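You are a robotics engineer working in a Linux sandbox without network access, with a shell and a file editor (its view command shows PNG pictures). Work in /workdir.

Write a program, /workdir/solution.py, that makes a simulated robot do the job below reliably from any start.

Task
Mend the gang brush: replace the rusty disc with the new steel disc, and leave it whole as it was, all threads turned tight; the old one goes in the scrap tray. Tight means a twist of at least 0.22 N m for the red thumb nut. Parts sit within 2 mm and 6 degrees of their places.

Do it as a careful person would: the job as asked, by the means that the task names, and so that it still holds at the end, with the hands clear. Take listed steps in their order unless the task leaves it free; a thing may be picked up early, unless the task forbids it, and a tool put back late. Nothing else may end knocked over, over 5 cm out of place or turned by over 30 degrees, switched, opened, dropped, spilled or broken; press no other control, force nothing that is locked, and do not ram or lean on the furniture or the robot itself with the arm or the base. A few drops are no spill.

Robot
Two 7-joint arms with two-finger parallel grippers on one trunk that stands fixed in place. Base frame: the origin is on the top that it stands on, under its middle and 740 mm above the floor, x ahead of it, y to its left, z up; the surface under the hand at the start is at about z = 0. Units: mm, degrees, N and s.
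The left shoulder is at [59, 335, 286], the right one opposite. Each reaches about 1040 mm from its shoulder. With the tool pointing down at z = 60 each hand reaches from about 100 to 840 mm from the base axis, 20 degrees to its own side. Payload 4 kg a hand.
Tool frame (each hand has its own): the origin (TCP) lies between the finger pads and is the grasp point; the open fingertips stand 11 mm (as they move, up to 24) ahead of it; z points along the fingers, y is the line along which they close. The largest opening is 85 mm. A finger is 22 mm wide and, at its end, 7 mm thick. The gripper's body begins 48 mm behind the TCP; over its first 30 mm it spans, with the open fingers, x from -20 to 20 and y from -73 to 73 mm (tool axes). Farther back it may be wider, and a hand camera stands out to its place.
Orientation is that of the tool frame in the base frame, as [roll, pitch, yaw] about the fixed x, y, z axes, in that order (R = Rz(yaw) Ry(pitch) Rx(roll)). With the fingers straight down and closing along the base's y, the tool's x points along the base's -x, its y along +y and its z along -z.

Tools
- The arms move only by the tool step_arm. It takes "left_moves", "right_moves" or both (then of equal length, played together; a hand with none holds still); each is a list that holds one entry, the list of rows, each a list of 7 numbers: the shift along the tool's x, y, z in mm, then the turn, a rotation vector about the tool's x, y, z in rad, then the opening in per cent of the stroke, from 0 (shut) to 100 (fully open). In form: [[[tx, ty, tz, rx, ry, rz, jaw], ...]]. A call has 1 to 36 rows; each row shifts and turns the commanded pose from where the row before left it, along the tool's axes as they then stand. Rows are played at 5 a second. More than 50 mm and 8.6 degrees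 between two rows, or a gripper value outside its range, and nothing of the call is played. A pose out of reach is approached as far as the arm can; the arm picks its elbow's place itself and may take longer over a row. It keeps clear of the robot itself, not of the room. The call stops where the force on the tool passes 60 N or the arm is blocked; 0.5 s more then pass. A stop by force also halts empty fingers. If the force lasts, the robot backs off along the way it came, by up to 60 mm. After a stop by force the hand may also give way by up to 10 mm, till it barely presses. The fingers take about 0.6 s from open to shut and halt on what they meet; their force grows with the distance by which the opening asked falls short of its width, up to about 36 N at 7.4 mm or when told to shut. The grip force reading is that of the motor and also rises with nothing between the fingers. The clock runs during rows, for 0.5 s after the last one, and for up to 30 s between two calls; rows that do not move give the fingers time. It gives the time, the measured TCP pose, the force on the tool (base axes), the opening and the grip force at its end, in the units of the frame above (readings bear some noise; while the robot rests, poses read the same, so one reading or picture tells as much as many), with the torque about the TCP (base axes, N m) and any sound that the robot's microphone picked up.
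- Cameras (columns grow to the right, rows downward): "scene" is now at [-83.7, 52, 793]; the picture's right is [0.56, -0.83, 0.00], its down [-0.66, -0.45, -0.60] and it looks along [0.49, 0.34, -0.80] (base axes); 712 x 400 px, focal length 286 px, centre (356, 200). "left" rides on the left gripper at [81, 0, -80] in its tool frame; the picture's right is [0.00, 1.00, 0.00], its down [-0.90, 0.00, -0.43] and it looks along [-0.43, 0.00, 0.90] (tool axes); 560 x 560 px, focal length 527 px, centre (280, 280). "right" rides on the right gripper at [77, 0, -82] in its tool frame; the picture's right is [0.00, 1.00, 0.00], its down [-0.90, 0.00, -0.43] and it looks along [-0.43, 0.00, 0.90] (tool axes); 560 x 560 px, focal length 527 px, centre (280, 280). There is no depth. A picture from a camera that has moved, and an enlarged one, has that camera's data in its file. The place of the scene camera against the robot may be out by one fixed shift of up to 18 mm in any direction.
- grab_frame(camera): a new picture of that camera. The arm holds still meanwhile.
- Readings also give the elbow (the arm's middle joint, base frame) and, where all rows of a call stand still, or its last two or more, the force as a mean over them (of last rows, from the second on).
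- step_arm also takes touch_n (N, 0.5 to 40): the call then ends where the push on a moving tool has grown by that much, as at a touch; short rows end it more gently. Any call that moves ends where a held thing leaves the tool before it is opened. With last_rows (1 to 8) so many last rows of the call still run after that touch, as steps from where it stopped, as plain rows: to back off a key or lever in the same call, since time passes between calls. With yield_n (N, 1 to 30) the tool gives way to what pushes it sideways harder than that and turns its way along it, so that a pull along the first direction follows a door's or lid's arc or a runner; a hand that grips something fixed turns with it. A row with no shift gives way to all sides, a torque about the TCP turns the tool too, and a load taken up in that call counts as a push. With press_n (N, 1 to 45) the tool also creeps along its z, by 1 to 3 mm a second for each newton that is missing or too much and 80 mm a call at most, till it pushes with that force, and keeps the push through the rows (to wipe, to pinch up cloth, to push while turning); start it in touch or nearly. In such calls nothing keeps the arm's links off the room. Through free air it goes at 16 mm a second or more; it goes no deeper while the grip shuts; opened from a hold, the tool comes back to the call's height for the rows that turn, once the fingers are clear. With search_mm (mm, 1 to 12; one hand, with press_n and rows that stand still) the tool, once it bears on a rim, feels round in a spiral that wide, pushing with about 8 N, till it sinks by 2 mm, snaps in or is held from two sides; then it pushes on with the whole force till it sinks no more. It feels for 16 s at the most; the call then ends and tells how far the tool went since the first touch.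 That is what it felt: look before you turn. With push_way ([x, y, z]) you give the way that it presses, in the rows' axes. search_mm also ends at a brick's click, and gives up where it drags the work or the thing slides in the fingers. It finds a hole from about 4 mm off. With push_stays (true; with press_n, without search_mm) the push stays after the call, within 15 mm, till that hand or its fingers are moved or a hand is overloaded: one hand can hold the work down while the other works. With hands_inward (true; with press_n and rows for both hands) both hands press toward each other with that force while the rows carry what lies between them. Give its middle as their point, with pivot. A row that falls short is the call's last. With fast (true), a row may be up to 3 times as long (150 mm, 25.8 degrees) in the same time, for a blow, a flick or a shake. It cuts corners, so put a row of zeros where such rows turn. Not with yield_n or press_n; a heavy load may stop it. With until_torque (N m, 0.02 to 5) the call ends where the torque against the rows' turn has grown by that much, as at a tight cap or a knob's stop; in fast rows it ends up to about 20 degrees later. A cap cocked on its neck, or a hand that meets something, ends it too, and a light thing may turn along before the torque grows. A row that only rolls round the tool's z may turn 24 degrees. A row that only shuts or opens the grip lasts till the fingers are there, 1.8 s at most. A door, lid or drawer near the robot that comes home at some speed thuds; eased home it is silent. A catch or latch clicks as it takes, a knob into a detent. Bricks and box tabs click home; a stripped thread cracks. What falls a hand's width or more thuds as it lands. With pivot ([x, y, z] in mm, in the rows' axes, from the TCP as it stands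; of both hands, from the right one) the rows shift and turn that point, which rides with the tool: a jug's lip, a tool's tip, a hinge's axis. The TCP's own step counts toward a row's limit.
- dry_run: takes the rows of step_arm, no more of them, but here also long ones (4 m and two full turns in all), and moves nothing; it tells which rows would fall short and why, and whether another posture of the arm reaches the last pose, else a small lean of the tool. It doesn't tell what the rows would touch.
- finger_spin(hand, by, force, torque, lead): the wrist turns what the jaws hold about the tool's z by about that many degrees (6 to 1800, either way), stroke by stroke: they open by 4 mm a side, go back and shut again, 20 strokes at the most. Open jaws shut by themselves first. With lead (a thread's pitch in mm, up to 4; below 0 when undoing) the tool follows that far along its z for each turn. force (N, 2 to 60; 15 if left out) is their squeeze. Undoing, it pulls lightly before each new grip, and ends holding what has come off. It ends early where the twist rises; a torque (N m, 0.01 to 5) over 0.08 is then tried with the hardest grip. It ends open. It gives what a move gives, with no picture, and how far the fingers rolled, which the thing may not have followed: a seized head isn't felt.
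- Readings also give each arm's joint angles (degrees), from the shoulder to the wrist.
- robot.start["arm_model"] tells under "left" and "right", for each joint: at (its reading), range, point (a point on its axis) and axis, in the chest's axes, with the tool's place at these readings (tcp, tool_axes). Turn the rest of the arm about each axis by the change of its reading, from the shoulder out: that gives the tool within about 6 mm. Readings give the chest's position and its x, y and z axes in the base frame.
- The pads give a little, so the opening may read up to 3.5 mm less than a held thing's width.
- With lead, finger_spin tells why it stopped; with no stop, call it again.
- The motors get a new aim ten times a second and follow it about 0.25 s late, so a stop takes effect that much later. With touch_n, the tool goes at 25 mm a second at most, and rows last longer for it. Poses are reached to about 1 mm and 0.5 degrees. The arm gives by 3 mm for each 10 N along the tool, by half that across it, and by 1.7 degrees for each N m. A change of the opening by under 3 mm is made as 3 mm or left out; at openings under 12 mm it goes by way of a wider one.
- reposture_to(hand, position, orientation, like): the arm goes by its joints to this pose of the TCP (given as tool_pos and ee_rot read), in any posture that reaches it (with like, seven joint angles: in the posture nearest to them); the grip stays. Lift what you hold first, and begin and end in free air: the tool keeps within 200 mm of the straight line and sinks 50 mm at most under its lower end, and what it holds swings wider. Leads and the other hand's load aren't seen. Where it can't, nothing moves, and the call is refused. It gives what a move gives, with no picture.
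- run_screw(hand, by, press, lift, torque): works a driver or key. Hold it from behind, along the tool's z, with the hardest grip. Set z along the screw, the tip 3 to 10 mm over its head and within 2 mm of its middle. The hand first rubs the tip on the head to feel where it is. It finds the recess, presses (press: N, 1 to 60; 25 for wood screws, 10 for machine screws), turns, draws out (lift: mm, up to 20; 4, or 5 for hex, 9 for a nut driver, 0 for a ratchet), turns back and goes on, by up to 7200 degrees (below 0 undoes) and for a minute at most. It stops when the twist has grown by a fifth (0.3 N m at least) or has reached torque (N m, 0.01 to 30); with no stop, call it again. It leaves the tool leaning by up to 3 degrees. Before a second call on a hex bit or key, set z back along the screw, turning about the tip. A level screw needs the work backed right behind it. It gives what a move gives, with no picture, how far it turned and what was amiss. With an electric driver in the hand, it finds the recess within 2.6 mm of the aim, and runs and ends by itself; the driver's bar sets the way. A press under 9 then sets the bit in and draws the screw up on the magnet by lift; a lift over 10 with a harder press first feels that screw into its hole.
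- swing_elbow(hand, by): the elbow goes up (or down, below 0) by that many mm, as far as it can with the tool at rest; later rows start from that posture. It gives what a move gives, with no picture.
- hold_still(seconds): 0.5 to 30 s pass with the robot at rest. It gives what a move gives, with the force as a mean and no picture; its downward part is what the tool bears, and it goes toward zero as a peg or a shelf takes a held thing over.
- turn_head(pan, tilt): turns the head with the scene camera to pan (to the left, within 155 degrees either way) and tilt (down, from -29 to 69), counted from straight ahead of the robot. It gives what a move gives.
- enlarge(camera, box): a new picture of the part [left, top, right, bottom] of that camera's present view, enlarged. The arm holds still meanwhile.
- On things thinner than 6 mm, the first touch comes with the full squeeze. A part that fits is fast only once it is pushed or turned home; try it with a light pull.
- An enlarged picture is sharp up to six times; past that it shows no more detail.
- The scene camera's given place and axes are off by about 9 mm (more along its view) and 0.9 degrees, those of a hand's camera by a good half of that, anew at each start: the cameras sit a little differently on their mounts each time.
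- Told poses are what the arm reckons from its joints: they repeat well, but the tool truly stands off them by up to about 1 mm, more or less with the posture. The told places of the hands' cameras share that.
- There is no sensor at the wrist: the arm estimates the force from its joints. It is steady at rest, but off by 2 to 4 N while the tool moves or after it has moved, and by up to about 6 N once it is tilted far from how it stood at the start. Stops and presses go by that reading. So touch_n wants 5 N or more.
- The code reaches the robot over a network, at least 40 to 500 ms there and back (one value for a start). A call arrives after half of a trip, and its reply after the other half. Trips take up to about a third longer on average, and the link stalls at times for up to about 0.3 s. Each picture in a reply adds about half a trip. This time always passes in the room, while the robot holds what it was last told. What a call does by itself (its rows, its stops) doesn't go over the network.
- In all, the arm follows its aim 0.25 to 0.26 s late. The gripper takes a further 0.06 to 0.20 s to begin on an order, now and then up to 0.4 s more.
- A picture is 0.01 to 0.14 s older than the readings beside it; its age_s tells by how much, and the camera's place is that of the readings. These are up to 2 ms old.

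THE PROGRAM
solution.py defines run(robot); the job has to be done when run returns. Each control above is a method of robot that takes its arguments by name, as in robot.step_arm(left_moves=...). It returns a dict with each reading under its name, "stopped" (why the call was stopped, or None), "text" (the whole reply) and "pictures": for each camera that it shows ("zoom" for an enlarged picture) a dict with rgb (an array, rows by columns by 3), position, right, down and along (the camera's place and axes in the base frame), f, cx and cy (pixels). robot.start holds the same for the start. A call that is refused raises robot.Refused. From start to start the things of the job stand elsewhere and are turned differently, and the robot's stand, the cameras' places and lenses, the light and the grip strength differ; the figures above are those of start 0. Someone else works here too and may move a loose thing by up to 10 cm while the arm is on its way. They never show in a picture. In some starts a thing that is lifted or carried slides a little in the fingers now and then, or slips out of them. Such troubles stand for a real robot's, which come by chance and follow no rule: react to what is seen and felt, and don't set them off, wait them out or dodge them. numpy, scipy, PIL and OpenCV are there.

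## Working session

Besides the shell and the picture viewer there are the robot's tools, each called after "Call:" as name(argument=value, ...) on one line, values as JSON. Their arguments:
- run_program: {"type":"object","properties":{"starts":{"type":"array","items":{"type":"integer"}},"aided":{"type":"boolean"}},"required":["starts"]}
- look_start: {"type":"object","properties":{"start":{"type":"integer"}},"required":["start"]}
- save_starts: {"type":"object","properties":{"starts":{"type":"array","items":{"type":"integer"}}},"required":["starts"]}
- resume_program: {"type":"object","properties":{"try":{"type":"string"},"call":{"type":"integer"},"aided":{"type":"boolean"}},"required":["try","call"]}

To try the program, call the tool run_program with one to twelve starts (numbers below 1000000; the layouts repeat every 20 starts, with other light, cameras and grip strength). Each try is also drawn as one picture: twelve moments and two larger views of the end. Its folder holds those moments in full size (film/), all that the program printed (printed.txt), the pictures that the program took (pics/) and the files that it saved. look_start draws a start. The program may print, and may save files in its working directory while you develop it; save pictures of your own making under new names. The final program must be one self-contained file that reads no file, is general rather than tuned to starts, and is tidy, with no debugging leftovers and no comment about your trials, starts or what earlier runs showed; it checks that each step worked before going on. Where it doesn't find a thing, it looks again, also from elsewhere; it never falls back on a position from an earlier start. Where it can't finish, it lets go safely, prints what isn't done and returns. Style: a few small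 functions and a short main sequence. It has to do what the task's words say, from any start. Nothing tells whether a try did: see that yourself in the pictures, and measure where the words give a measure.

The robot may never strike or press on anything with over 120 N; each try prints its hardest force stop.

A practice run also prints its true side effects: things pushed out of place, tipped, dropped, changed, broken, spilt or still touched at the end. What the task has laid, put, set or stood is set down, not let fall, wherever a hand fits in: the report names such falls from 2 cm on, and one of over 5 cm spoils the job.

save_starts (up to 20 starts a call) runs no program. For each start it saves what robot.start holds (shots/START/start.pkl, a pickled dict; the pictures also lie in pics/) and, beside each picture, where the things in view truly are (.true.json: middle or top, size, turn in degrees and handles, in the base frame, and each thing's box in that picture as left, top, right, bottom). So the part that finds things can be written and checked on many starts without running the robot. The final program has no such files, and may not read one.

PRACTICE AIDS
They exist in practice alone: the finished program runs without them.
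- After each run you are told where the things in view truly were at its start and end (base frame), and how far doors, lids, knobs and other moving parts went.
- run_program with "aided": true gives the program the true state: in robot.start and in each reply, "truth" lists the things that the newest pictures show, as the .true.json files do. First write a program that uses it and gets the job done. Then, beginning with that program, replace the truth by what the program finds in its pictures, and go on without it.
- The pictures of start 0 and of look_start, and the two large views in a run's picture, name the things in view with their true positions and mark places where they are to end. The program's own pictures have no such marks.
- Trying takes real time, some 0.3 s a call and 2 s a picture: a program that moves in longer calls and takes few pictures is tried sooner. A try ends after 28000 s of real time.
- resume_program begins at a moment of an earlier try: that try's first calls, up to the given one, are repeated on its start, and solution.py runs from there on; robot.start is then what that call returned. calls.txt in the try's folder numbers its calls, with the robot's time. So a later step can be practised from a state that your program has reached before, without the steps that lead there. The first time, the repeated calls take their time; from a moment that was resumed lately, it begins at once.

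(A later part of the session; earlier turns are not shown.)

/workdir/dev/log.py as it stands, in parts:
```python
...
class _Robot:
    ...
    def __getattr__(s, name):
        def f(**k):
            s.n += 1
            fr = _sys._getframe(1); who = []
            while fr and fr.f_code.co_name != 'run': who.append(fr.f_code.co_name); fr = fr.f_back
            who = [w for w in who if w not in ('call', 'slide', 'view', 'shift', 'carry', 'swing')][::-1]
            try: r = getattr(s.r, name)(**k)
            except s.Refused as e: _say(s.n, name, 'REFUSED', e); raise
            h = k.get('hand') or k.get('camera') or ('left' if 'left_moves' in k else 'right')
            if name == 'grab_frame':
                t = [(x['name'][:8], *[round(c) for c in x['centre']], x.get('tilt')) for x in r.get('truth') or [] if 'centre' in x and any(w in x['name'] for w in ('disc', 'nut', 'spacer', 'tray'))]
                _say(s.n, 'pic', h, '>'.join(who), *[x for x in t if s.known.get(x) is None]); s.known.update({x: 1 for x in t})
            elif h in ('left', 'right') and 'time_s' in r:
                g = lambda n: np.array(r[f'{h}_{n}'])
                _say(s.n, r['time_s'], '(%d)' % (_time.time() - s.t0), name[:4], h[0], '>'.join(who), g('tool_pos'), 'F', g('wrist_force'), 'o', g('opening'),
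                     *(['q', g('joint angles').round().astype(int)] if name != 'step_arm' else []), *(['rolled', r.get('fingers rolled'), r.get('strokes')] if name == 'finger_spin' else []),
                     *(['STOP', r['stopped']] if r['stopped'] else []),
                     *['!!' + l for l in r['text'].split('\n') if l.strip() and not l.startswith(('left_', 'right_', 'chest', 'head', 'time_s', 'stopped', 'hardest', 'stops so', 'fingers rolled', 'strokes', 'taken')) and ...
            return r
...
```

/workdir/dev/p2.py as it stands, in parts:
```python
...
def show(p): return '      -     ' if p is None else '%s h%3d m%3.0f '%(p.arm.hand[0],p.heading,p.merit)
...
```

```bash
cd /workdir; cut -c1-230 runs/017_start1/log.txt | head -150
```

```text
1 2.1 (4) step r survey>rise [371.   58.9 340.8] F [-0.3 -0.6 -1.1] o 85.2 !!right joints allow a turn about the tool's z of: [340.0, -50.0]
2 3.9 (7) step l survey>rise [414.1 470.8 369.7] F [-0.1 -0.1 -0.1] o 85.2 !!left joints allow a turn about the tool's z of: [330.0, -70.0]
3 7.1 (11) repo l survey [294.3 743.6 400. ] F [1.6 1.5 0.6] o 85.2 q [-25  15  45  78  -9  79 -95]
4 10.3 (15) repo l survey [-15.7 888.2 459.1] F [2.5 0.4 0.4] o 85.2 q [-79  15  25  69  -6  70 -47]
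5 13.7 (19) repo l survey [-385.8  777.5  554.6] F [ 1.1 -1.2 -0.3] o 85.2 q [-133   15    4   60   -2   61    1]
6 17.8 (22) repo r survey [410.7  99.  501.9] F [-0.5  0.3 -0.1] o 85.2 q [51 13  0 64  0 74 65]
7 21.8 (25) repo r survey [406.1  84.1 708.9] F [-1.7  0.3 -0.3] o 85.2 q [53  0  3 60  0 60  0]
8 23.0 (26) turn r survey [406.1  84.2 708.7] F [-1.6  0.3 -0.3] o 85.2 q [53  0  3 60  0 60  0]
9 pic scene survey ('steel di', 138, 165, 6, 0) ('brass di', 184, 283, 82, 0) ('steel di', 184, 283, 106, 0) ('red thum', 184, 283, 122, 0) ('rusty di', 184, 283, 58, 0)
10 26.6 (31) repo r survey>travel [426.4 211.4 469. ] F [-1.2 -2.2  2.9] o 85.2 q [ 69  14   4  86  41  34 -46]
11 29.7 (34) repo r survey>travel [187.9 256.  179.8] F [-1.5 -0.5  0. ] o 85.2 q [ 82  28   0 111  85   8 -94]
12 31.3 (36) repo r survey>search>look_at>travel [190.2 262.5 338.4] F [-2.8  0.2 -1.2] o 85.2 q [ 81  13   0 111  85   8 -93]
13 33.7 (38) repo r survey>search>look_at>travel [213.1 174.  312.8] F [-1.1  1.5  0.7] o 85.2 q [ 59   8   1 121  98 -25 -64]
14 35.2 (40) repo r survey>search>look_at>travel [207.3 165.4 179.3] F [-2.1  1.1  0.7] o 85.2 q [ 58  23   0 121  97 -25 -64]
15 pic right survey>search>look_at ('scrap tr', 290, 460, 15, 0)
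      find 34 red [190. 270. 132.] 170 -> [-6.7 12.4] 0.63
16 39.6 (46) repo r survey>search>look_at>travel [185.5 277.5 178.9] F [-0.6 -1.   0.4] o 85.2 q [ 62  37   0  94 123 -40 -81]
17 pic right survey>search>look_at
      find 34 red [183.3 282.4 132. ] 10 -> [0. 0.] 0.89
18 pic right survey
19 42.2 (50) repo r survey>inspect_tray>look_at>travel [312.5 325.  180.1] F [-2.  -0.1 -0.1] o 85.2 q [  58   42   -1   83  130  -33 -100]
20 pic right survey>inspect_tray>look_at
21 45.6 (54) repo r survey>search>look_at>travel [217.7  89.2 180.1] F [-0.2  0.8 -0.4] o 85.2 q [ 42  27  -2 114 126 -52 -53]
22 pic right survey>search>look_at
      find 55 grey [150. 170.  12.] 170 -> [-12.5  -5.6] 0.78
23 48.0 (58) repo r survey>search>look_at>travel [141.6 161.9 179.4] F [0.3 0.1 0.2] o 85.2 q [ 57  35   0  99 132 -60 -57]
24 pic right survey>search>look_at
      find 55 grey [137.5 164.4  12. ] 10 -> [0.4 0.4] 0.95
25 52.6 (64) repo r spin>travel [406.9 412.5 288.6] F [-1.8 -0.3  0.5] o 85.2 q [  68   42    0   77   69    8 -111]
26 56.8 (68) repo r spin>travel [182.4 282.7 180.3] F [0.5 0.1 0. ] o 85.2 q [  79   49    1   54   -1   77 -158]
27 58.0 (69) step r spin>grip [182.6 282.7 180.2] F [0.3 0.2 0.2] o 46.5 !!right joints allow a turn about the tool's z of: [20.0, -190.0]
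28 pic right spin
      find 34 red [183.3 282.4 132. ] 8 -> [1.4 1.2] 0.74
29 59.1 (71) step r spin [185.1 282.  179.9] F [-0.8  0.4 -0.3] o 46.5 !!right joints allow a turn about the tool's z of: [20.0, -200.0]
30 61.3 (73) step r spin [184.5 282.7 143.1] F [0.  0.2 1.3] o 45.9 !!right joints allow a turn about the tool's z of: [30.0, -180.0]
31 131.0 (172) fing r spin [183.4 282.8 146.5] F [-0.2 -0.2 -0.1] o 50.5 q [ 70  53 -23  56  19  74  -9] rolled -521.0 7
32 132.3 (173) step r spin>rise [183.2 282.6 180.2] F [-0.5  0.7  0.8] o 46.5 !!right joints allow a turn about the tool's z of: [190.0, -30.0]
33 135.9 (176) repo r spin>travel [182.3 279.9 175.5] F [-1.3  0.  -0.7] o 46.5 q [ 75  50 -10  54   8  77 -63]
34 139.5 (179) repo r spin>travel [183.8 282.9 180. ] F [ 0.3 -0.2  0.5] o 46.5 q [  79   49    2   54   -1   77 -118]
35 140.3 (180) step r spin>grip [183.8 282.8 179.8] F [ 0.6 -0.2  0.6] o 46.5 !!right joints allow a turn about the tool's z of: [70.0, -150.0]
36 pic right spin ('red thum', 184, 283, 124, 0)
      find 34 red [184.9 282.6 135.8] 8 -> [0.6 0.6] 0.75
37 141.4 (183) step r spin [184.5 283.8 179.8] F [ 0.2 -0.1  0.4] o 46.5 !!right joints allow a turn about the tool's z of: [70.0, -150.0]
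38 143.6 (186) step r spin [184.4 283.7 142.8] F [0.  0.1 1.1] o 46.5 !!right joints allow a turn about the tool's z of: [70.0, -140.0]
39 218.4 (273) fing r spin [183.4 282.7 145.9] F [-0.6 -1.   0.7] o 50.5 q [ 71  52 -18  57  16  73  -7] rolled -600.0 7
40 219.7 (274) step r spin>rise [183.2 282.7 180.6] F [-0.7  0.  -0.2] o 46.5 !!right joints allow a turn about the tool's z of: [190.0, -30.0]
41 223.1 (277) repo r spin>travel [182.5 281.8 177.5] F [ 0.6  0.7 -0.2] o 46.5 q [ 76  50  -8  53   7  78 -57]
42 226.5 (280) repo r spin>travel [183.  284.3 180. ] F [-0.4 -0.3  0. ] o 46.5 q [  79   50    2   53   -1   77 -108]
43 227.3 (281) step r spin>grip [183.2 284.1 179.9] F [-0.5 -0.5 -0.1] o 46.5 !!right joints allow a turn about the tool's z of: [80.0, -140.0]
44 pic right spin ('red thum', 184, 283, 127, 0)
      find 34 red [184.6 283.9 136.5] 8 -> [-0.8  0.2] 0.73
45 228.4 (283) step r spin [184.2 283.5 179.6] F [0.  0.1 1.2] o 46.5 !!right joints allow a turn about the tool's z of: [80.0, -140.0]
46 230.4 (284) step r spin [184.  283.6 146.7] F [-0.6  0.6  1. ] o 46.5 !!right joints allow a turn about the tool's z of: [80.0, -130.0]
47 305.1 (370) fing r spin [183.7 283.2 150.1] F [-1.3 -0.5  0.7] o 50.8 q [ 71  52 -18  56  15  73  -6] rolled -590.0 7
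48 306.4 (372) step r spin>rise [183.3 283.3 180.4] F [ 0.3 -0.1  0. ] o 45.9 !!right joints allow a turn about the tool's z of: [190.0, -30.0]
49 310.0 (377) repo r spin>travel [182.4 281.9 177.8] F [-0.2 -0.6  1.2] o 45.9 q [ 75  50  -8  53   7  77 -57]
50 313.4 (379) repo r spin>travel [182.7 284.3 179.9] F [0.6 0.4 0.4] o 45.9 q [  79   50    1   53   -1   77 -108]
51 314.2 (380) step r spin>grip [182.8 284.3 179.7] F [0.5 0.4 0.7] o 45.9 !!right joints allow a turn about the tool's z of: [80.0, -140.0]
52 pic right spin ('red thum', 184, 283, 129, 0)
      find 34 red [184.2 283.9 139.6] 8 -> [0.4 0. ] 0.76
53 315.3 (382) step r spin [184.3 284.2 179.9] F [-1.  -0.2 -0.1] o 45.9 !!right joints allow a turn about the tool's z of: [80.0, -140.0]
54 317.3 (383) step r spin [184.5 284.4 148.5] F [0.  0.2 1.4] o 45.9 !!right joints allow a turn about the tool's z of: [80.0, -130.0]
55 375.9 (453) fing r spin [183.8 282.  155.8] F [-0.4  0.6 -0.1] o 32.9 q [ 71  52 -19  56  16  74  -7] rolled -470.0 6 STOP it has come off its thread and is still held
56 376.9 (455) step r spin>lift>rise [183.8 282.2 180.8] F [0.7 0.2 0. ] o 32.9 !!right joints allow a turn about the tool's z of: [190.0, -30.0]
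57 381.5 (464) repo r park>set_down>travel [228.6 170.2 180.3] F [ 0.3  0.  -0.9] o 32.9 q [ 71  36  -1  80   1  64 -32]
58 382.7 (466) step r park>set_down [229.6 169.6  69.4] F [-0.1 -0.7  1.2] o 32.9 !!right joints allow a turn about the tool's z of: [180.0, -250.0]
59 386.1 (471) step r park>set_down>lower [229.8 170.2  30.3] F [-1.2 -0.9  2.7] o 32.9 STOP stopped in row 14 (right hand): the force on the tool changed by as much as was asked; the commanded pose now lies on the row's line, as 
60 387.1 (472) step r park>set_down>lower>grip [229.8 170.2  30.2] F [-0.9 -0.6  2.2] o 45.9 !!right joints allow a turn about the tool's z of: [180.0, -250.0]
61 388.7 (473) step r park>set_down>lower>rise [230.5 169.3 179.9] F [-0.6  0.4  1. ] o 45.9 !!right joints allow a turn about the tool's z of: [180.0, -250.0]
62 pic right park>set_down ('red thum', 230, 170, 10, 0)
      find 34 red [230. 170.  20.] 25 -> [-0.4  1.9] 0.87
63 391.1 (476) repo r unstack>identify>travel [223.7 152.4 457.6] F [-0.7  0.3 -0.6] o 45.9 q [ 68   6  -4  80   2  64 -32]
64 395.0 (479) repo r unstack>identify>travel [134.5 225.1 474.5] F [-0.8  0.  -0.2] o 45.9 q [ 60   4 -11  92 -31  42  28]
65 398.9 (482) repo r unstack>identify>travel [173.2 250.  500. ] F [-1.7 -0.3  0.5] o 45.9 q [ 67   2  -2 104 -68  21  92]
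66 401.1 (484) repo r unstack>identify>travel [183.3 276.8 179.6] F [-0.8 -0.6  2.8] o 45.9 q [ 70  32   1 104 -69  22  92]
67 pic right unstack>identify
      find 55 grey [183.3 282.4 112. ] 4 -> [0.  0.3] 0.95
68 402.3 (486) repo r unstack>take>travel [183.  276.7 180.4] F [-1.3  0.1  1.8] o 45.9 q [ 68  32   0 104 -68  21  91]
69 403.5 (486) step r unstack>take>grip [183.  276.7 180.2] F [-1.2  0.1  1.9] o 67.3 !!right joints allow a turn about the tool's z of: [270.0, -210.0]
70 404.3 (487) step r unstack>take [184.2 276.2 180.3] F [-1.6  1.   1.6] o 67.3 !!right joints allow a turn about the tool's z of: [270.0, -210.0]
71 pic right unstack>take
      find 55 grey [183.3 282.7 112. ] 4 -> [ 0.  -0.3] 0.97
72 405.4 (489) step r unstack>take [184.3 275.8 170.1] F [-1.2  0.5  1.2] o 67.3 !!right joints allow a turn about the tool's z of: [270.0, -210.0]
73 pic right unstack>take
      find 55 grey [183.3 282.4 112. ] 4 -> [0.  0.3] 0.97
74 406.6 (491) step r unstack>take [184.5 275.8 170.2] F [-1.2  0.5  1.3] o 67.3 !!right joints allow a turn about the tool's z of: [270.0, -210.0]
75 409.2 (494) step r unstack>take [184.5 276.2 125. ] F [-1.9  0.2  2.4] o 67.3 !!right joints allow a turn about the tool's z of: [290.0, -310.0]
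76 410.7 (496) step r unstack>take>grip [184.7 276.2 125.2] F [-1.7  0.1  2.6] o 53.9 !!right joints allow a turn about the tool's z of: [290.0, -310.0]
77 412.1 (499) step r unstack>take>lift>rise [184.7 275.6 180. ] F [-1.8  0.5 -1.8] o 53.9 !!right joints allow a turn about the tool's z of: [270.0, -210.0]
78 416.5 (506) repo r unstack>park>set_down>travel [ 53.3 205.8 180.2] F [ 0.1  0.9 -1.2] o 53.9 q [ 70  28  -4 112 -65  34 111]
79 417.8 (508) step r unstack>park>set_down [ 53.4 205.1  64.8] F [-0.3 -0.2  0.7] o 53.9 !!right joints allow a turn about the tool's z of: [320.0, -30.0]
80 421.2 (514) step r unstack>park>set_down>lower [ 53.8 205.8  25.1] F [-0.6  0.6  2.4] o 53.9 STOP stopped in row 14 (right hand): the force on the tool changed by as much as was asked; the commanded pose now lies on the row's l
81 422.2 (515) step r unstack>park>set_down>lower>grip [ 53.8 205.7  25. ] F [-0.6  0.7  2. ] o 67.3 !!right joints allow a turn about the tool's z of: [360.0, -20.0]
82 423.8 (516) step r unstack>park>set_down>lower>rise [ 54.2 204.9 180. ] F [0.2 0.1 0.5] o 67.3 !!right joints allow a turn about the tool's z of: [290.0, -180.0]
83 pic right unstack>park>set_down ('steel di', 50, 211, 6, 0)
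      find 55 grey [ 50. 210.  12.] 25 -> [-1.3  0.4] 0.91
84 425.9 (518) repo r unstack>identify>travel [183.5 277.1 180.3] F [-2.2 -0.5 -0.6] o 67.3 q [ 71  32   4 104 -70  23  92]
85 pic right unstack>identify ('black sp', 184, 283, 94, 0)
      find 24 grey [183.3 282.4 100. ] 4 -> [-0.3  0.3] 0.89
86 427.1 (520) repo r unstack>take>travel [183.2 277.  180. ] F [-2.   0.7  0.4] o 67.3 q [ 69  32   0 104 -67  21  91]
87 428.3 (521) step r unstack>take>grip [183.2 277.  179.9] F [-2.2  0.5  0.2] o 36.0 !!right joints allow a turn about the tool's z of: [270.0, -210.0]
88 429.1 (521) step r unstack>take [184.6 274.  180.1] F [-1.4  0.8  1.1] o 36.0 !!right joints allow a turn about the tool's z of: [270.0, -210.0]
89 pic right unstack>take
      find 24 grey [183.  282.7 100. ] 4 -> [0. 0.] 0.87
90 430.2 (523) step r unstack>take [184.7 273.8 159.9] F [-1.1  0.2  0.9] o 36.0 !!right joints allow a turn about the tool's z of: [280.0, -210.0]
91 pic right unstack>take
      find 24 grey [183.  282.7 100. ] 4 -> [ 0.  -0.3] 0.89
92 431.2 (525) step r unstack>take [185.1 273.9 160.4] F [-1.   0.1  1. ] o 36.0 !!right joints allow a turn about the tool's z of: [280.0, -210.0]
93 433.6 (526) step r unstack>take [185.  273.5 116.1] F [-0.9 -0.4  1.3] o 36.0 !!right joints allow a turn about the tool's z of: [360.0, -50.0]
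94 434.6 (527) step r unstack>take>grip [185.1 273.5 116. ] F [-1.2 -0.4  1.2] o 23.6 !!right joints allow a turn about the tool's z of: [360.0, -50.0]
95 436.2 (529) step r unstack>take>lift>rise [184.4 273.5 181.3] F [-1.   0.  -1.1] o 23.6 !!right joints allow a turn about the tool's z of: [270.0, -210.0]
96 441.1 (535) repo r unstack>park>set_down>travel [264.5 222.8 180.2] F [-1.9 -0.1 -0.5] o 23.6 q [ 73  28  -2 113 -93 -10  82]
97 442.8 (537) step r unstack>park>set_down [265.3 222.8  68.1] F [-1.5 -0.3  0.4] o 23.6 !!right joints allow a turn about the tool's z of: [300.0, -240.0]
98 446.3 (541) step r unstack>park>set_down>lower [265.9 222.7  27.8] F [-1.5  0.7  1.3] o 23.6 STOP stopped in row 14 (right hand): the force on the tool changed by as much as was asked; the commanded pose now lies on the row's l
99 447.4 (542) step r unstack>park>set_down>lower>grip [265.3 222.   27.9] F [-1.3  0.2 -0.5] o 36.3 !!right joints allow a turn about the tool's z of: [300.0, -230.0]
100 449.6 (543) step r unstack>park>set_down>lower>rise [265.3 222.9 179.5] F [-2.2 -0.6 -0.5] o 36.3 !!right joints allow a turn about the tool's z of: [330.0, -90.0]
101 pic right unstack>park>set_down ('black sp', 271, 231, 6, 0)
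      find 24 grey [270. 230.  12.] 25 -> [0.  1.7] 0.87
102 452.0 (545) repo r unstack>identify>travel [183.4 276.7 180. ] F [0.2 0.9 0.3] o 36.3 q [ 70  32   1 105 -70  21  93]
103 pic right unstack>identify
      find 55 grey [183.3 282.4  88. ] 4 -> None -0.00
      find 55 brass [183.3 282.4  88. ] 4 -> [-0.3  0.3] 0.83
104 453.4 (547) repo r unstack>take>travel [183.3 276.7 180.1] F [-0.6  0.9  0.4] o 36.3 q [ 68  32  -1 104 -68  20  92]
105 454.6 (548) step r unstack>take>grip [183.3 276.7 180. ] F [-0.5  0.9  0.3] o 67.6 !!right joints allow a turn about the tool's z of: [270.0, -210.0]
106 455.4 (549) step r unstack>take [184. 276. 180.] F [-0.8  1.5  0.6] o 67.6 !!right joints allow a turn about the tool's z of: [270.0, -210.0]
107 pic right unstack>take
      find 55 brass [183.  282.7  88. ] 4 -> [-0.3  0. ] 0.93
108 456.5 (550) step r unstack>take [184.5 277.  146.4] F [-0.7 -0.8  1.2] o 67.6 !!right joints allow a turn about the tool's z of: [280.0, -210.0]
109 pic right unstack>take
      find 55 brass [182.7 282.7  88. ] 4 -> [-0.3  0. ] 0.93
110 457.6 (552) step r unstack>take [183.9 276.8 145.7] F [-1.5 -0.7  1.8] o 67.6 !!right joints allow a turn about the tool's z of: [280.0, -210.0]
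111 460.2 (554) step r unstack>take [183.3 276.5 101.8] F [-0.8  0.3  1.7] o 67.6 !!right joints allow a turn about the tool's z of: [350.0, -230.0]
112 462.0 (557) step r unstack>take>grip [184.2 276.5 101.8] F [0.1 2.8 2.8] o 53.9 !!right joints allow a turn about the tool's z of: [350.0, -230.0]
113 463.8 (559) step r unstack>take>lift>rise [183.3 276.  180.2] F [-0.9 -0.9 -0.1] o 53.9 !!right joints allow a turn about the tool's z of: [360.0, -30.0]
114 468.0 (568) repo r unstack>park>set_down>travel [194.2 282.5 295.2] F [-1.3  0.4 -1. ] o 53.9 q [  31   34  -64  103 -107  -24  148]
115 471.4 (573) repo r unstack>park>set_down>travel [246.  200.  231.4] F [-1.3  1.6 -0.3] o 53.9 q [  60   29  -33   97 -125  -50   95]
116 474.9 (578) repo r unstack>park>set_down>travel [224.1  86.5 287.8] F [0.5 0.2 0.7] o 53.9 q [  88   23   -4   91 -144  -78   42]
117 476.4 (580) repo r unstack>park>set_down>travel [224.1  73.  179.4] F [-0.2  0.9  1.7] o 53.9 q [  91   38    0   92 -145  -76   42]
118 477.6 (582) step r unstack>park>set_down [224.5  73.5  64.1] F [0.1 0.5 1.1] o 53.9 !!right joints allow a turn about the tool's z of: [80.0, -160.0]
119 480.9 (587) step r unstack>park>set_down>lower [224.7  73.2  26.4] F [-0.1 -0.4  3.2] o 53.9 STOP stopped in row 14 (right hand): the force on the tool changed by as much as was asked; the commanded pose now lies on the row's 
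120 482.1 (588) step r unstack>park>set_down>lower>grip [224.8  73.2  26.3] F [ 0.4 -0.3  2.2] o 66.7 !!right joints allow a turn about the tool's z of: [70.0, -160.0]
121 483.7 (590) step r unstack>park>set_down>lower>rise [224.6  73.6 180.5] F [ 0.7 -0.6  0.5] o 66.7 !!right joints allow a turn about the tool's z of: [140.0, -150.0]
122 pic right unstack>park>set_down ('brass di', 230, 70, 6, 0)
      find 55 brass [230.  70.  12.] 25 -> [0.9 1.7] 0.97
123 487.2 (594) repo r unstack>identify>travel [309.3 281.5 201.3] F [-1.5 -0.8  0.9] o 66.7 q [  77   35   -4   98 -104  -30   66]
124 490.6 (598) repo r unstack>identify>travel [183.6 276.7 180.3] F [ 0.2  0.1 -0.5] o 66.7 q [ 70  32   2 104 -70  22  92]
125 pic right unstack>identify ('black sp', 184, 283, 70, 0)
      find 24 grey [183.3 282.4  76. ] 4 -> [-0.3  0.3] 0.82
126 491.7 (600) repo r unstack>take>travel [183.8 276.8 180.1] F [-0.4  0.2 -0.6] o 66.7 q [ 69  32   0 104 -68  21  91]
127 492.9 (601) step r unstack>take>grip [183.8 276.8 180.1] F [-0.4  0.2 -0.3] o 36.0 !!right joints allow a turn about the tool's z of: [270.0, -210.0]
```

```bash
cd /workdir; sed -i "s/and 'f, cx' not in l\]/and 'f, cx' not in l and 'joints allow' not in l]/; s/\*(\['q', g('joint angles').round().astype(int)\] if name != 'step_arm' else \[\])/'q', g('joint angles').round().astype(int)/; s/\['STOP', r\['stopped'\]\]/['STOP', r['stopped'].replace('the force on the tool changed by as much as was asked', 'touch').split('; the commanded')[0]]/; s/_say(s.n, name, 'REFUSED', e)/_say(s.n, name, 'REFUSED', e, np.array(k.get('position')), np.array(k.get('like')))/" dev/log.py
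cat > dev/show.sh <<'E'
#!/bin/sh
# show.sh run before after : context of each setback
sed 's/ !!\(right\|left\) joints allow.*\]//; s/the force on the tool changed.*/touch/' /workdir/runs/$1/log.txt | grep -B$2 -A$3 '^#####' | cut -c1-200
E
sh dev/show.sh 017_start1 36 3; echo; sh dev/show.sh 017_start0 10 3;echo;  sh dev/show.sh 017_start2 10 3
```

```text
202 pic right take
      find 24 grey [-30.9 229.6  12. ] 15 -> [0.8 0. ] 0.87
203 600.4 (743) step r take [-23.1 224.4  72.6] F [-0.1  0.2 -0.3] o 35.6
204 603.1 (746) step r take [-23.2 223.6  27.9] F [0.5 1.6 2. ] o 35.6
205 604.3 (747) step r take>grip [-23.2 223.5  27.9] F [0.5 1.6 2.3] o 23.6
206 607.1 (750) step r take>lift>rise [-23.6 223.9 180.3] F [-0.7  1.5 -0.2] o 23.6
207 609.2 (752) repo r thread_on>travel [-27.8 206.6 455.7] F [-0.9  1.2 -1.4] o 23.6 q [ 72   1 -10 106 -60  36 106]
208 611.0 (754) repo r thread_on>travel [172.9 249.5 499.9] F [-1.4  0.7  0.4] o 23.6 q [ 64   2  -5 104 -67  21  90]
209 613.1 (757) repo r thread_on>travel [183.2 276.5 180. ] F [-1.2  0.7  1.7] o 23.6 q [ 70  32   2 104 -69  22  92]
210 613.9 (758) step r thread_on [184.5 273.7 174.3] F [-0.9  0.6  0.6] o 23.6
211 615.1 (759) step r thread_on>rise [184.5 273.9 160.7] F [-1.1  0.2  1.3] o 23.6
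212 pic right thread_on ('black sp', 183, 284, 139, 0)
      find 24 grey [183.  282.5 145.1] 12 -> [-0.6  0.6] 0.76
213 616.2 (762) step r thread_on [185.5 273.3 160.4] F [-1.   0.4  1.5] o 23.6
214 pic right thread_on ('black sp', 184, 283, 139, 0)
      find 24 grey [184.  281.9 144.8] 12 -> [-0.6  0.4] 0.77
215 621.6 (770) step r thread_on>lower [185.1 273.4  92.1] F [-0.7 -2.1  2.8] o 23.6 STOP stopped in row 22 (right hand): touch
216 622.6 (771) step r thread_on>lower>grip [185.1 273.4  92. ] F [-0.3 -1.7  1.9] o 35.6
217 624.1 (772) step r thread_on>lower>rise [185.1 273.8 179.5] F [-0.7 -0.5  0.6] o 35.6
218 pic right thread_on
      find 24 grey [183.1 282.4  76. ] 4 -> [-0.7  1. ] 0.93
219 627.7 (776) repo r take>travel [310.4 279.6 200.1] F [-3.   1.6  1.1] o 35.6 q [  82   35    3   98 -108  -26   68]
220 631.0 (779) repo r take>travel [224.1  74.6 179.9] F [0.6 1.6 1. ] o 35.6 q [  90   38   -1   91 -145  -77   43]
221 632.2 (780) step r take>grip [225.1  75.4 180.1] F [0.5 0.5 1.4] o 67.6
222 633.0 (781) step r take [225.8  74.6 180.1] F [-0.2  0.6  1.2] o 67.6
223 pic right take
      find 55 brass [230.9  71.7  12. ] 130 -> [0.  0.4] 0.97
224 635.1 (785) step r take [225.3  74.6  69.2] F [-0.2 -0.5  1.7] o 67.6
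225 pic right take
      find 55 brass [230.9  72.2  12. ] 15 -> [-1.1 -0.3] 0.97
226 636.2 (787) step r take [224.6  75.3  69.6] F [ 0.6 -0.2  1.1] o 67.6
227 638.9 (790) step r take [223.8  74.6  25. ] F [ 0.4 -0.7  2.7] o 67.6
228 640.6 (793) step r take>grip [224.   74.9  25.3] F [-0.1 -0.5  2.1] o 53.6
229 643.4 (799) step r take>lift>rise [223.8  75.1 180.4] F [ 0.9  0.2 -1.9] o 53.6
230 646.7 (805) repo r thread_on>travel [308.9 282.1 201.6] F [-1.3 -2.2 -0.6] o 53.6 q [  78   35   -3   98 -104  -29   66]
231 reposture_to REFUSED it found no way there; nothing moved
##### brass disc: reposture_to was refused: it found no way there; nothing moved
232 647.6 (807) step r regroup>rise [308.8 282.1 201.3] F [-1.4 -2.3 -0.7] o 53.6
##### Not done: the right hand fell short. nut: bench; new disc: spindle; grey disc: bench; grey spacer: bench; brass disc: hand; grey spacer: spindle; rusty disc: tray;
233 655.8 (825) step r withdraw>rise [309.3 283.1  28.5] F [-1.4  0.7  1. ] o 53.6 STOP stopped in row 36 (right hand): touch
234 656.8 (827) step r withdraw>grip [309.3 283.   28.4] F [-1.4  0.4  0.7] o 65.7
235 658.3 (829) step r withdraw>rise [309.3 281.8 180.5] F [-1.1 -0.1 -0.2] o 65.7

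130 481.8 (589) step l unstack>take [257.  362.9 136.7] F [-0.8  0.8 -1.1] o 35.6
131 pic left unstack>take
      find 24 grey [254.3 354.4  76. ] 4 -> [0.2 0.2] 0.73
132 483.4 (591) step l unstack>take [258.1 363.  137. ] F [-1.4  1.2 -0.8] o 35.6
133 486.1 (593) step l unstack>take [258.  363.1  91.8] F [-1.2  0.4 -1. ] o 35.6
134 487.4 (594) step l unstack>take>grip [258.1 363.2  92.1] F [-1.1  0.3 -0.8] o 24.0
135 489.5 (598) step l unstack>take>lift>rise [257.2 362.9 180.5] F [-1.1  0.7 -3.1] o 24.0
136 493.9 (604) repo l unstack>park>set_down>travel [280.2 380.  283.3] F [-0.1 -0.3 -2.5] o 24.0 q [-38  -7   3 122 160 -73 -17]
137 498.3 (609) repo l unstack>park>set_down>travel [592.1 205.  458.9] F [-2.1  2.  -3.6] o 24.0 q [  4  -2   2 112 115 -21 -61]
138 reposture_to REFUSED it found no way there; nothing moved
##### grey spacer: reposture_to was refused: it found no way there; nothing moved
139 499.7 (611) step l unstack>regroup>rise [592.  205.3 458.8] F [-2.   2.  -3.5] o 24.0
##### Not done: the left hand fell short. nut: bench; new disc: bench; grey disc: bench; grey spacer: bench; brass disc: bench; grey spacer: hand;
140 509.1 (624) step l withdraw>rise [591.3 204.5 255.2] F [ 0.   0.4 -0.3] o 24.0 STOP stopped in row 18 (left hand): touch
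141 510.4 (626) step l withdraw>grip [591.6 204.7 255.9] F [-0.2  1.4 -0.8] o 35.6 !!heard: thud
142 511.5 (627) step l withdraw>rise [591.6 204.7 255.7] F [-1.3  1.1  1.2] o 35.6

107 387.9 (496) step l unstack>take [328.4 417.7 145.6] F [ 0.9  0.4 -0.3] o 67.2
108 pic left unstack>take
      find 55 brass [325.7 423.1  88. ] 4 -> [-0.2  0.2] 0.95
109 389.6 (498) step l unstack>take [328.4 417.6 146. ] F [ 0.7  0.1 -0.6] o 67.5
110 392.4 (500) step l unstack>take [328.2 417.5 100.7] F [-0.7 -0.2 -0.9] o 67.5
111 394.1 (502) step l unstack>take>grip [328.7 418.1 100.9] F [-0.5 -0.5 -0.7] o 54.1
112 396.1 (505) step l unstack>take>lift>rise [329.  417.8 180.7] F [-0.1  0.9 -2.8] o 54.1
113 400.4 (513) repo l unstack>park>set_down>travel [347.7 412.8 245.8] F [-0.3  0.9 -1.1] o 54.1 q [  15   11    3  116   29   70 -150]
114 404.4 (518) repo l unstack>park>set_down>travel [559.6 518.1 298.6] F [1.4 2.5 0.1] o 54.1 q [ -10    9    3  120   70   15 -103]
115 reposture_to REFUSED it found no way there; nothing moved
##### brass disc: reposture_to was refused: it found no way there; nothing moved
116 405.7 (520) step l unstack>regroup>rise [559.7 518.  298.6] F [1.4 2.5 0.1] o 54.1
##### Not done: the left hand fell short. nut: bench; new disc: bench; grey disc: bench; grey spacer: bench; brass disc: hand;
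117 418.0 (534) step l withdraw>rise [561.1 519.6  29.4] F [ 2.   1.5 -0.5] o 54.1 STOP stopped in row 36 (left hand): touch
118 419.2 (535) step l withdraw>grip [560.7 518.7  30. ] F [ 1.2  2.4 -0.5] o 65.9
119 420.8 (536) step l withdraw>rise [560.3 520.  180.6] F [ 0.7  2.4 -0.1] o 65.9
```

```bash
cd /workdir; sh dev/show.sh 017_start15 12 14 | head -150
```

```text
166 630.1 (754) step r take [149.1 239.   76.6] F [ 2.2 -1.5  1.4] o 67.6
167 631.9 (757) step r take>grip [149.4 238.9  76.8] F [ 3.  -1.7  1.1] o 54.1
168 634.0 (761) step r take>lift>rise [149.6 238.2 180.2] F [ 2.7 -0.9 -1.8] o 54.1
169 636.1 (764) repo r scrap>inspect_tray>look_at>travel [251.9 284.7 179.8] F [ 2.3 -2.2 -0.2] o 54.1 q [  64   34   -2  100  121  -17 -102]
170 pic right scrap>inspect_tray>look_at ('rusty di', 252, 293, 161, 0)
171 639.9 (773) repo r scrap>set_down>travel [256.8 415.9 179.8] F [ 1.2 -1.2 -0.4] o 54.1 q [ 61  61   0  42 139 -66 -98]
172 641.4 (775) step r scrap>set_down [256.9 415.4  68.5] F [ 1.8 -2.7 -1.4] o 54.1
173 644.9 (781) step r scrap>set_down>lower [257.2 415.7  28.8] F [ 3.  -2.3  2. ] o 54.1 STOP stopped in row 14 (right hand): touch
174 646.2 (783) step r scrap>set_down>lower>grip [257.1 415.7  28.7] F [ 2.8 -1.9  1.3] o 66.7
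175 647.7 (785) step r scrap>set_down>lower>rise [256.8 414.5 179.8] F [ 1.8 -2.1 -0.9] o 66.7
176 pic right scrap>set_down ('rusty di', 252, 423, 10, 0)
      find 55 rusty [252.9 420.3  16. ] 25 -> [-0.8 -0.4] 0.79
##### new disc: no clear way for the right arm
177 649.1 (787) step r regroup>rise [256.9 414.8 179.6] F [ 1.5 -1.  -0.1] o 66.7
178 652.0 (791) repo r measure_spindle>travel [153.  243.1 179.8] F [ 1.7 -1.6 -0.7] o 66.7 q [ 61  46   1  74 138 -73 -63]
179 653.0 (792) step r measure_spindle>grip [152.8 243.4 179.7] F [ 2.1 -2.3  0.2] o 66.7
180 653.9 (793) step r measure_spindle [153.8 242.8 157.9] F [ 1.6 -1.7  0.3] o 66.7
181 pic right measure_spindle
      find 12 None [148.  245.2 127. ] 4 -> [1.2 2. ] 0.97
182 655.0 (796) step r measure_spindle>rise [154.2 242.8 179.8] F [ 2.7 -2.3 -0.2] o 66.7
183 656.7 (798) repo r take>travel [ 50.1 137.3 180.4] F [ 2.  -2.4  0.1] o 66.7 q [ 68  38   0  91 141 -73 -49]
184 657.6 (799) step r take>grip [ 50.4 137.7 180.1] F [ 1.9 -2.4  0.1] o 66.7
185 658.5 (800) step r take [ 51.3 136.8 180. ] F [ 2.2 -1.9  0.4] o 66.7
186 pic right take
      find 55 grey [ 45.1 137.4  12. ] 130 -> [0.4 1.2] 0.94
187 661.1 (804) step r take [ 51.  138.3  69.7] F [ 0.9 -3.9  0.4] o 66.7
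188 pic right take
      find 55 grey [ 45.5 138.6  12. ] 15 -> [-0.7  1. ] 0.95
189 662.5 (807) step r take [ 51.1 139.5  69.3] F [ 0.8 -3.6  0.9] o 66.7
190 665.2 (811) step r take [ 51.4 139.4  25.2] F [ 0.8 -1.9  1. ] o 66.7
191 666.8 (814) step r take>grip [ 51.6 139.9  25.3] F [ 0.8 -2.   1.2] o 54.5
192 668.6 (817) step r take>lift>rise [ 51.3 139.1  98.8] F [ 1.2 -1.8 -1.3] o 0.0 STOP stopped in row 6 (right hand): the held thing left the tool; the commanded pose is now the measured one
##### new disc: the fingers do not hold it
193 670.1 (819) step r regroup>grip [ 51.3 139.1  98.7] F [ 1.3 -1.9 -1.3] o 66.7
194 671.4 (821) step r regroup>rise [ 51.4 139.  180.1] F [ 1.3 -2.6 -1.2] o 66.7
195 672.3 (822) step r find_again>grip [ 51.3 139.  179.6] F [ 1.4 -2.4 -0.2] o 66.7
196 674.1 (825) repo r find_again>look_at>travel [153.6 243.5 179.8] F [ 0.9 -2.4 -0.4] o 66.7 q [ 62  47   1  74 137 -73 -63]
197 pic right find_again>look_at ('steel di', 44, 139, 6, 0)
      find 55 grey [148.  245.2  64. ] 3 -> None -0.00
198 676.3 (828) repo r find_again>search>look_at>travel [154.1 111.4 180.3] F [ 1.1 -1.5 -1.9] o 66.7 q [ 55  38   1  92 142 -74 -46]
199 pic right find_again>search>look_at
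      find 55 grey [ 50. 130.  12.] 170 -> [-4.1  8.2] 0.96
200 679.5 (834) repo r find_again>search>look_at>travel [ 50.9 137.3 179.8] F [ 2.6 -2.8 -0.8] o 66.7 q [ 66  35   0  98 137 -66 -52]
201 pic right find_again>search>look_at
      find 55 grey [ 45.9 138.2  12. ] 10 -> [-0.4  0. ] 0.94
202 681.6 (837) repo r measure_spindle>travel [152.7 242.4 179.4] F [ 2.  -3.8 -0.4] o 66.7 q [ 62  42   2  82 133 -65 -66]
203 682.5 (838) step r measure_spindle>grip [152.3 242.1 179.8] F [ 1.7 -3.9  0.6] o 66.7
--
255 753.7 (962) repo r take>travel [153.6 111.5 179.7] F [ 0.5 -1.8  0.7] o 36.3 q [ 62  47   1  73 154 -93 -34]
256 755.0 (963) step r take>grip [153.6 111.6 179.9] F [ 0.7 -2.   0.3] o 67.2
257 755.9 (963) step r take [155.3 112.2 180. ] F [-1.5 -3.   1.1] o 67.2
258 pic right take
      find 55 brass [148.8 109.6  12. ] 130 -> [0. 0.] 0.95
259 758.4 (968) step r take [154.6 111.7  69.7] F [ 0.5 -2.7  1.3] o 67.2
260 pic right take
      find 55 brass [148.8 109.6  12. ] 15 -> [-0.7  0.2] 0.93
261 759.9 (971) step r take [153.6 112.2  70. ] F [ 0.4 -3.2  0.1] o 67.2
262 762.6 (973) step r take [153.8 112.   24.9] F [ 0.5 -2.7  0.6] o 67.2
263 764.2 (974) step r take>grip [153.8 112.1  25.3] F [ 0.2 -2.6  0.7] o 54.1
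264 765.6 (976) step r take>lift>rise [154.2 112.1  85.2] F [ 0.2 -2.6 -0.7] o 0.0 STOP stopped in row 5 (right hand): the held thing left the tool; the commanded pose is now the measured one
##### brass disc: the fingers do not hold it
265 767.1 (978) step r regroup>grip [154.3 112.1  85. ] F [ 0.3 -3.  -0.5] o 67.2
266 768.4 (979) step r regroup>rise [154.8 111.4 180.2] F [-0.3 -2.  -1.5] o 67.2
267 769.3 (979) step r find_again>grip [154.5 111.5 179.6] F [-0.4 -2.2 -1.8] o 67.2
268 770.9 (981) repo r find_again>look_at>travel [160.9 122.7 296.4] F [ 0.3 -1.3 -0.5] o 67.2 q [ 62  32   2  72 154 -93 -34]
269 773.1 (982) repo r find_again>look_at>travel [157.3 252.4 326. ] F [ 2.9 -3.5 -0.5] o 67.2 q [ 63  36   2  64 141 -83 -60]
270 774.7 (983) repo r find_again>look_at>travel [153.6 243.7 179.4] F [ 0.3 -2.6  0.9] o 67.2 q [ 62  51   2  64 141 -82 -60]
271 pic right find_again>look_at
      find 55 brass [148.  245.2  88. ] 3 -> None -0.00
272 777.2 (986) repo r find_again>search>look_at>travel [254.1 128.2 179.8] F [-0.7 -1.9  1.4] o 67.2 q [ 52  53   2  59 153 -99 -37]
273 pic right find_again>search>look_at
      find 55 brass [150. 110.  12.] 170 -> [-1.2 -0.4] 0.95
274 780.2 (992) repo r find_again>search>look_at>travel [153.5 112.2 180.3] F [ 0.7 -2.3  0.4] o 67.2 q [ 64  50   0  66 159 -98 -30]
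275 pic right find_again>search>look_at
      find 55 brass [148.8 109.6  12. ] 10 -> [-0.8  0.4] 0.95
--
      find 55 brass [149.  247.7 145.2] 12 -> [-0.3  0.2] 0.93
295 807.9 (1020) step r thread_on [156.5 249.  157.4] F [-0.9 -2.5  0.9] o 54.7
296 pic right thread_on ('brass di', 149, 248, 138, 0)
      find 55 brass [150.4 247.9 144.7] 12 -> [-0.7  0. ] 0.92
297 809.4 (1023) step r thread_on [155.2 248.7 157.7] F [-0.3 -2.2 -0.5] o 54.7
298 pic right thread_on ('brass di', 149, 247, 139, 0)
      find 55 brass [149.1 247.6 145. ] 12 -> [0.2 0.2] 0.94
299 814.7 (1030) step r thread_on>lower [155.6 249.2 101.1] F [-0.1 -3.8  1.7] o 54.7 STOP stopped in row 19 (right hand): touch
300 816.0 (1031) step r thread_on>lower>grip [155.8 249.3 101.1] F [-0.8 -2.3  1.8] o 66.7
301 817.1 (1032) step r thread_on>lower>rise [156.2 248.5 180.2] F [ 0.5 -3.1  0.4] o 66.7
302 pic right thread_on ('brass di', 149, 248, 82, 0)
      find 55 brass [149.2 247.8  88. ] 4 -> [ 0.6 -0.3] 0.95
##### grey spacer: no clear way for the right arm
303 818.5 (1034) step r regroup>rise [156.1 248.5 179.4] F [ 1.2 -3.7  1.2] o 66.7
304 819.6 (1035) repo r measure_spindle>travel [153.4 246.3 179.7] F [ 1.4 -0.3  0.3] o 66.7 q [  66   61    4   42  145 -102  -53]
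305 820.5 (1036) step r measure_spindle>grip [153.4 246.4 180. ] F [ 1.5 -0.3  0.2] o 66.7
306 821.4 (1037) step r measure_spindle [154.3 246.4 158.4] F [ 0.5 -1.3  0.1] o 66.7
307 pic right measure_spindle
      find 12 None [148.  245.2 127. ] 4 -> [1.  2.4] 0.97
308 822.5 (1039) step r measure_spindle>rise [154.3 246.1 179.8] F [ 0.9 -2.1 -0.4] o 66.7
##### grey spacer: no clear way for the right arm
309 823.5 (1040) step r regroup>rise [154.1 246.2 179.8] F [ 0.9 -2.1 -0.3] o 66.7
310 824.5 (1040) repo r measure_spindle>travel [153.4 246.9 179.8] F [ 0.2 -2.5  0.1] o 66.7 q [  66   61    4   42  144 -102  -53]
311 825.4 (1041) step r measure_spindle>grip [153.6 246.8 179.7] F [ 0.2 -2.5  0.3] o 66.7
312 826.3 (1042) step r measure_spindle [153.6 246.3 158.2] F [ 1.7 -2.8  1.6] o 66.7
313 pic right measure_spindle
      find 12 None [148.  245.2 127. ] 4 -> [0.8 2.4] 0.97
314 827.5 (1044) step r measure_spindle>rise [154.  246.3 179.9] F [ 0.3 -1.8 -0.3] o 66.7
##### grey spacer: no clear way for the right arm
315 828.5 (1045) step r regroup>rise [153.8 246.3 179.9] F [ 0.7 -2.6 -1.7] o 66.7
316 829.5 (1047) repo r measure_spindle>travel [153.8 246.3 179.9] F [ 0.6 -2.6 -1.8] o 66.7 q [  66   61    3   42  146 -102  -53]
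317 830.4 (1048) step r measure_spindle>grip [153.8 246.3 179.9] F [ 0.7 -2.6 -1.7] o 66.7
318 831.3 (1049) step r measure_spindle [154.  246.5 157.9] F [ 1.1 -3.5  0.9] o 66.7
319 pic right measure_spindle
      find 12 None [148.  245.2 127. ] 4 -> [0.8 2.4] 0.97
320 832.5 (1050) step r measure_spindle>rise [154.2 246.5 180.3] F [ 1.3 -3.9 -1.3] o 66.7
##### grey spacer: no clear way for the right arm
321 833.5 (1051) step r regroup>rise [154.  246.5 180.2] F [ 1.  -3.4 -0.9] o 66.7
322 834.5 (1052) repo r measure_spindle>travel [154.  246.5 180.3] F [ 1.1 -3.3 -0.9] o 66.7 q [  66   61    3   41  145 -102  -53]
323 835.4 (1053) step r measure_spindle>grip [154.  246.5 180.3] F [ 1.1 -3.4 -0.8] o 66.7
324 836.3 (1054) step r measure_spindle [154.1 246.5 157.8] F [ 1.1 -2.2  1.3] o 66.7
325 pic right measure_spindle
      find 12 None [148.  245.2 127. ] 4 -> [0.8 2.4] 0.97
326 837.5 (1056) step r measure_spindle>rise [154.3 246.3 179.9] F [ 0.3 -1.9 -0.6] o 66.7
##### grey spacer: no clear way for the right arm
327 838.5 (1057) step r regroup>rise [154.1 246.2 179.7] F [ 0.3 -1.9 -0.4] o 66.7
328 839.5 (1057) repo r measure_spindle>travel [153.4 246.7 179.8] F [ 1.5 -2.7 -0.7] o 66.7 q [  66   61    4   41  145 -102  -53]
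329 840.4 (1058) step r measure_spindle>grip [153.5 246.6 179.6] F [ 1.6 -2.7 -0.6] o 66.7
330 841.4 (1059) step r measure_spindle [153.9 245.9 158.1] F [ 0.8 -2.4  0. ] o 66.7
331 pic right measure_spindle
      find 12 None [148.  245.2 127. ] 4 -> [1.  2.8] 0.97
332 842.5 (1060) step r measure_spindle>rise [154.1 246.8 179.2] F [-0.9 -2.2 -0.5] o 66.7
##### grey spacer: no clear way for the right arm
333 843.5 (1061) step r regroup>rise [153.7 246.2 179.8] F [-0.7 -2.5 -0.5] o 66.7
334 844.5 (1062) repo r measure_spindle>travel [153.7 246.2 179.8] F [-0.7 -2.6 -0.5] o 66.7 q [  66   61    4   42  144 -102  -53]
335 845.4 (1062) step r measure_spindle>grip [153.7 246.2 179.8] F [-0.7 -2.6 -0.5] o 66.7
336 846.4 (1063) step r measure_spindle [154.2 246.2 157.6] F [ 1.4 -1.9 -0.7] o 66.7
337 pic right measure_spindle
      find 12 None [148.  245.2 127. ] 4 -> [1.  2.6] 0.97
338 847.6 (1065) step r measure_spindle>rise [154.4 246.2 179.6] F [ 0.3 -3.7 -0.7] o 66.7
##### grey spacer: no clear way for the right arm
339 848.6 (1065) step r regroup>rise [154.2 246.2 179.5] F [ 0.7 -3.3 -0.7] o 66.7
340 849.6 (1066) repo r measure_spindle>travel [154.2 246.2 179.6] F [ 0.8 -3.2 -0.5] o 66.7 q [  65   61    3   42  146 -102  -53]
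341 850.5 (1067) step r measure_spindle>grip [153.3 246.9 179.5] F [ 1.3 -2.5 -1.6] o 66.7
342 851.4 (1068) step r measure_spindle [154.6 246.2 158.6] F [-0.8 -3.3  0.4] o 66.7
343 pic right measure_spindle
      find 12 None [148.  245.2 127. ] 4 -> [0.8 2.4] 0.97
344 852.7 (1070) step r measure_spindle>rise [154.2 246.  180. ] F [ 0.  -2.4  0.3] o 66.7
##### grey spacer: no clear way for the right arm
345 853.7 (1070) step r regroup>rise [153.8 246.4 180.1] F [-0.1 -3.3 -0.2] o 66.7
346 854.7 (1071) repo r measure_spindle>travel [153.8 246.4 180.1] F [-0.1 -3.3 -0.2] o 66.7 q [  66   61    3   41  145 -102  -53]
347 855.6 (1072) step r measure_spindle>grip [153.8 246.4 180.1] F [-0.1 -3.3 -0.2] o 66.7
348 856.5 (1073) step r measure_spindle [154.  246.7 157.8] F [ 0.8 -2.6  0. ] o 66.7
349 pic right measure_spindle
```

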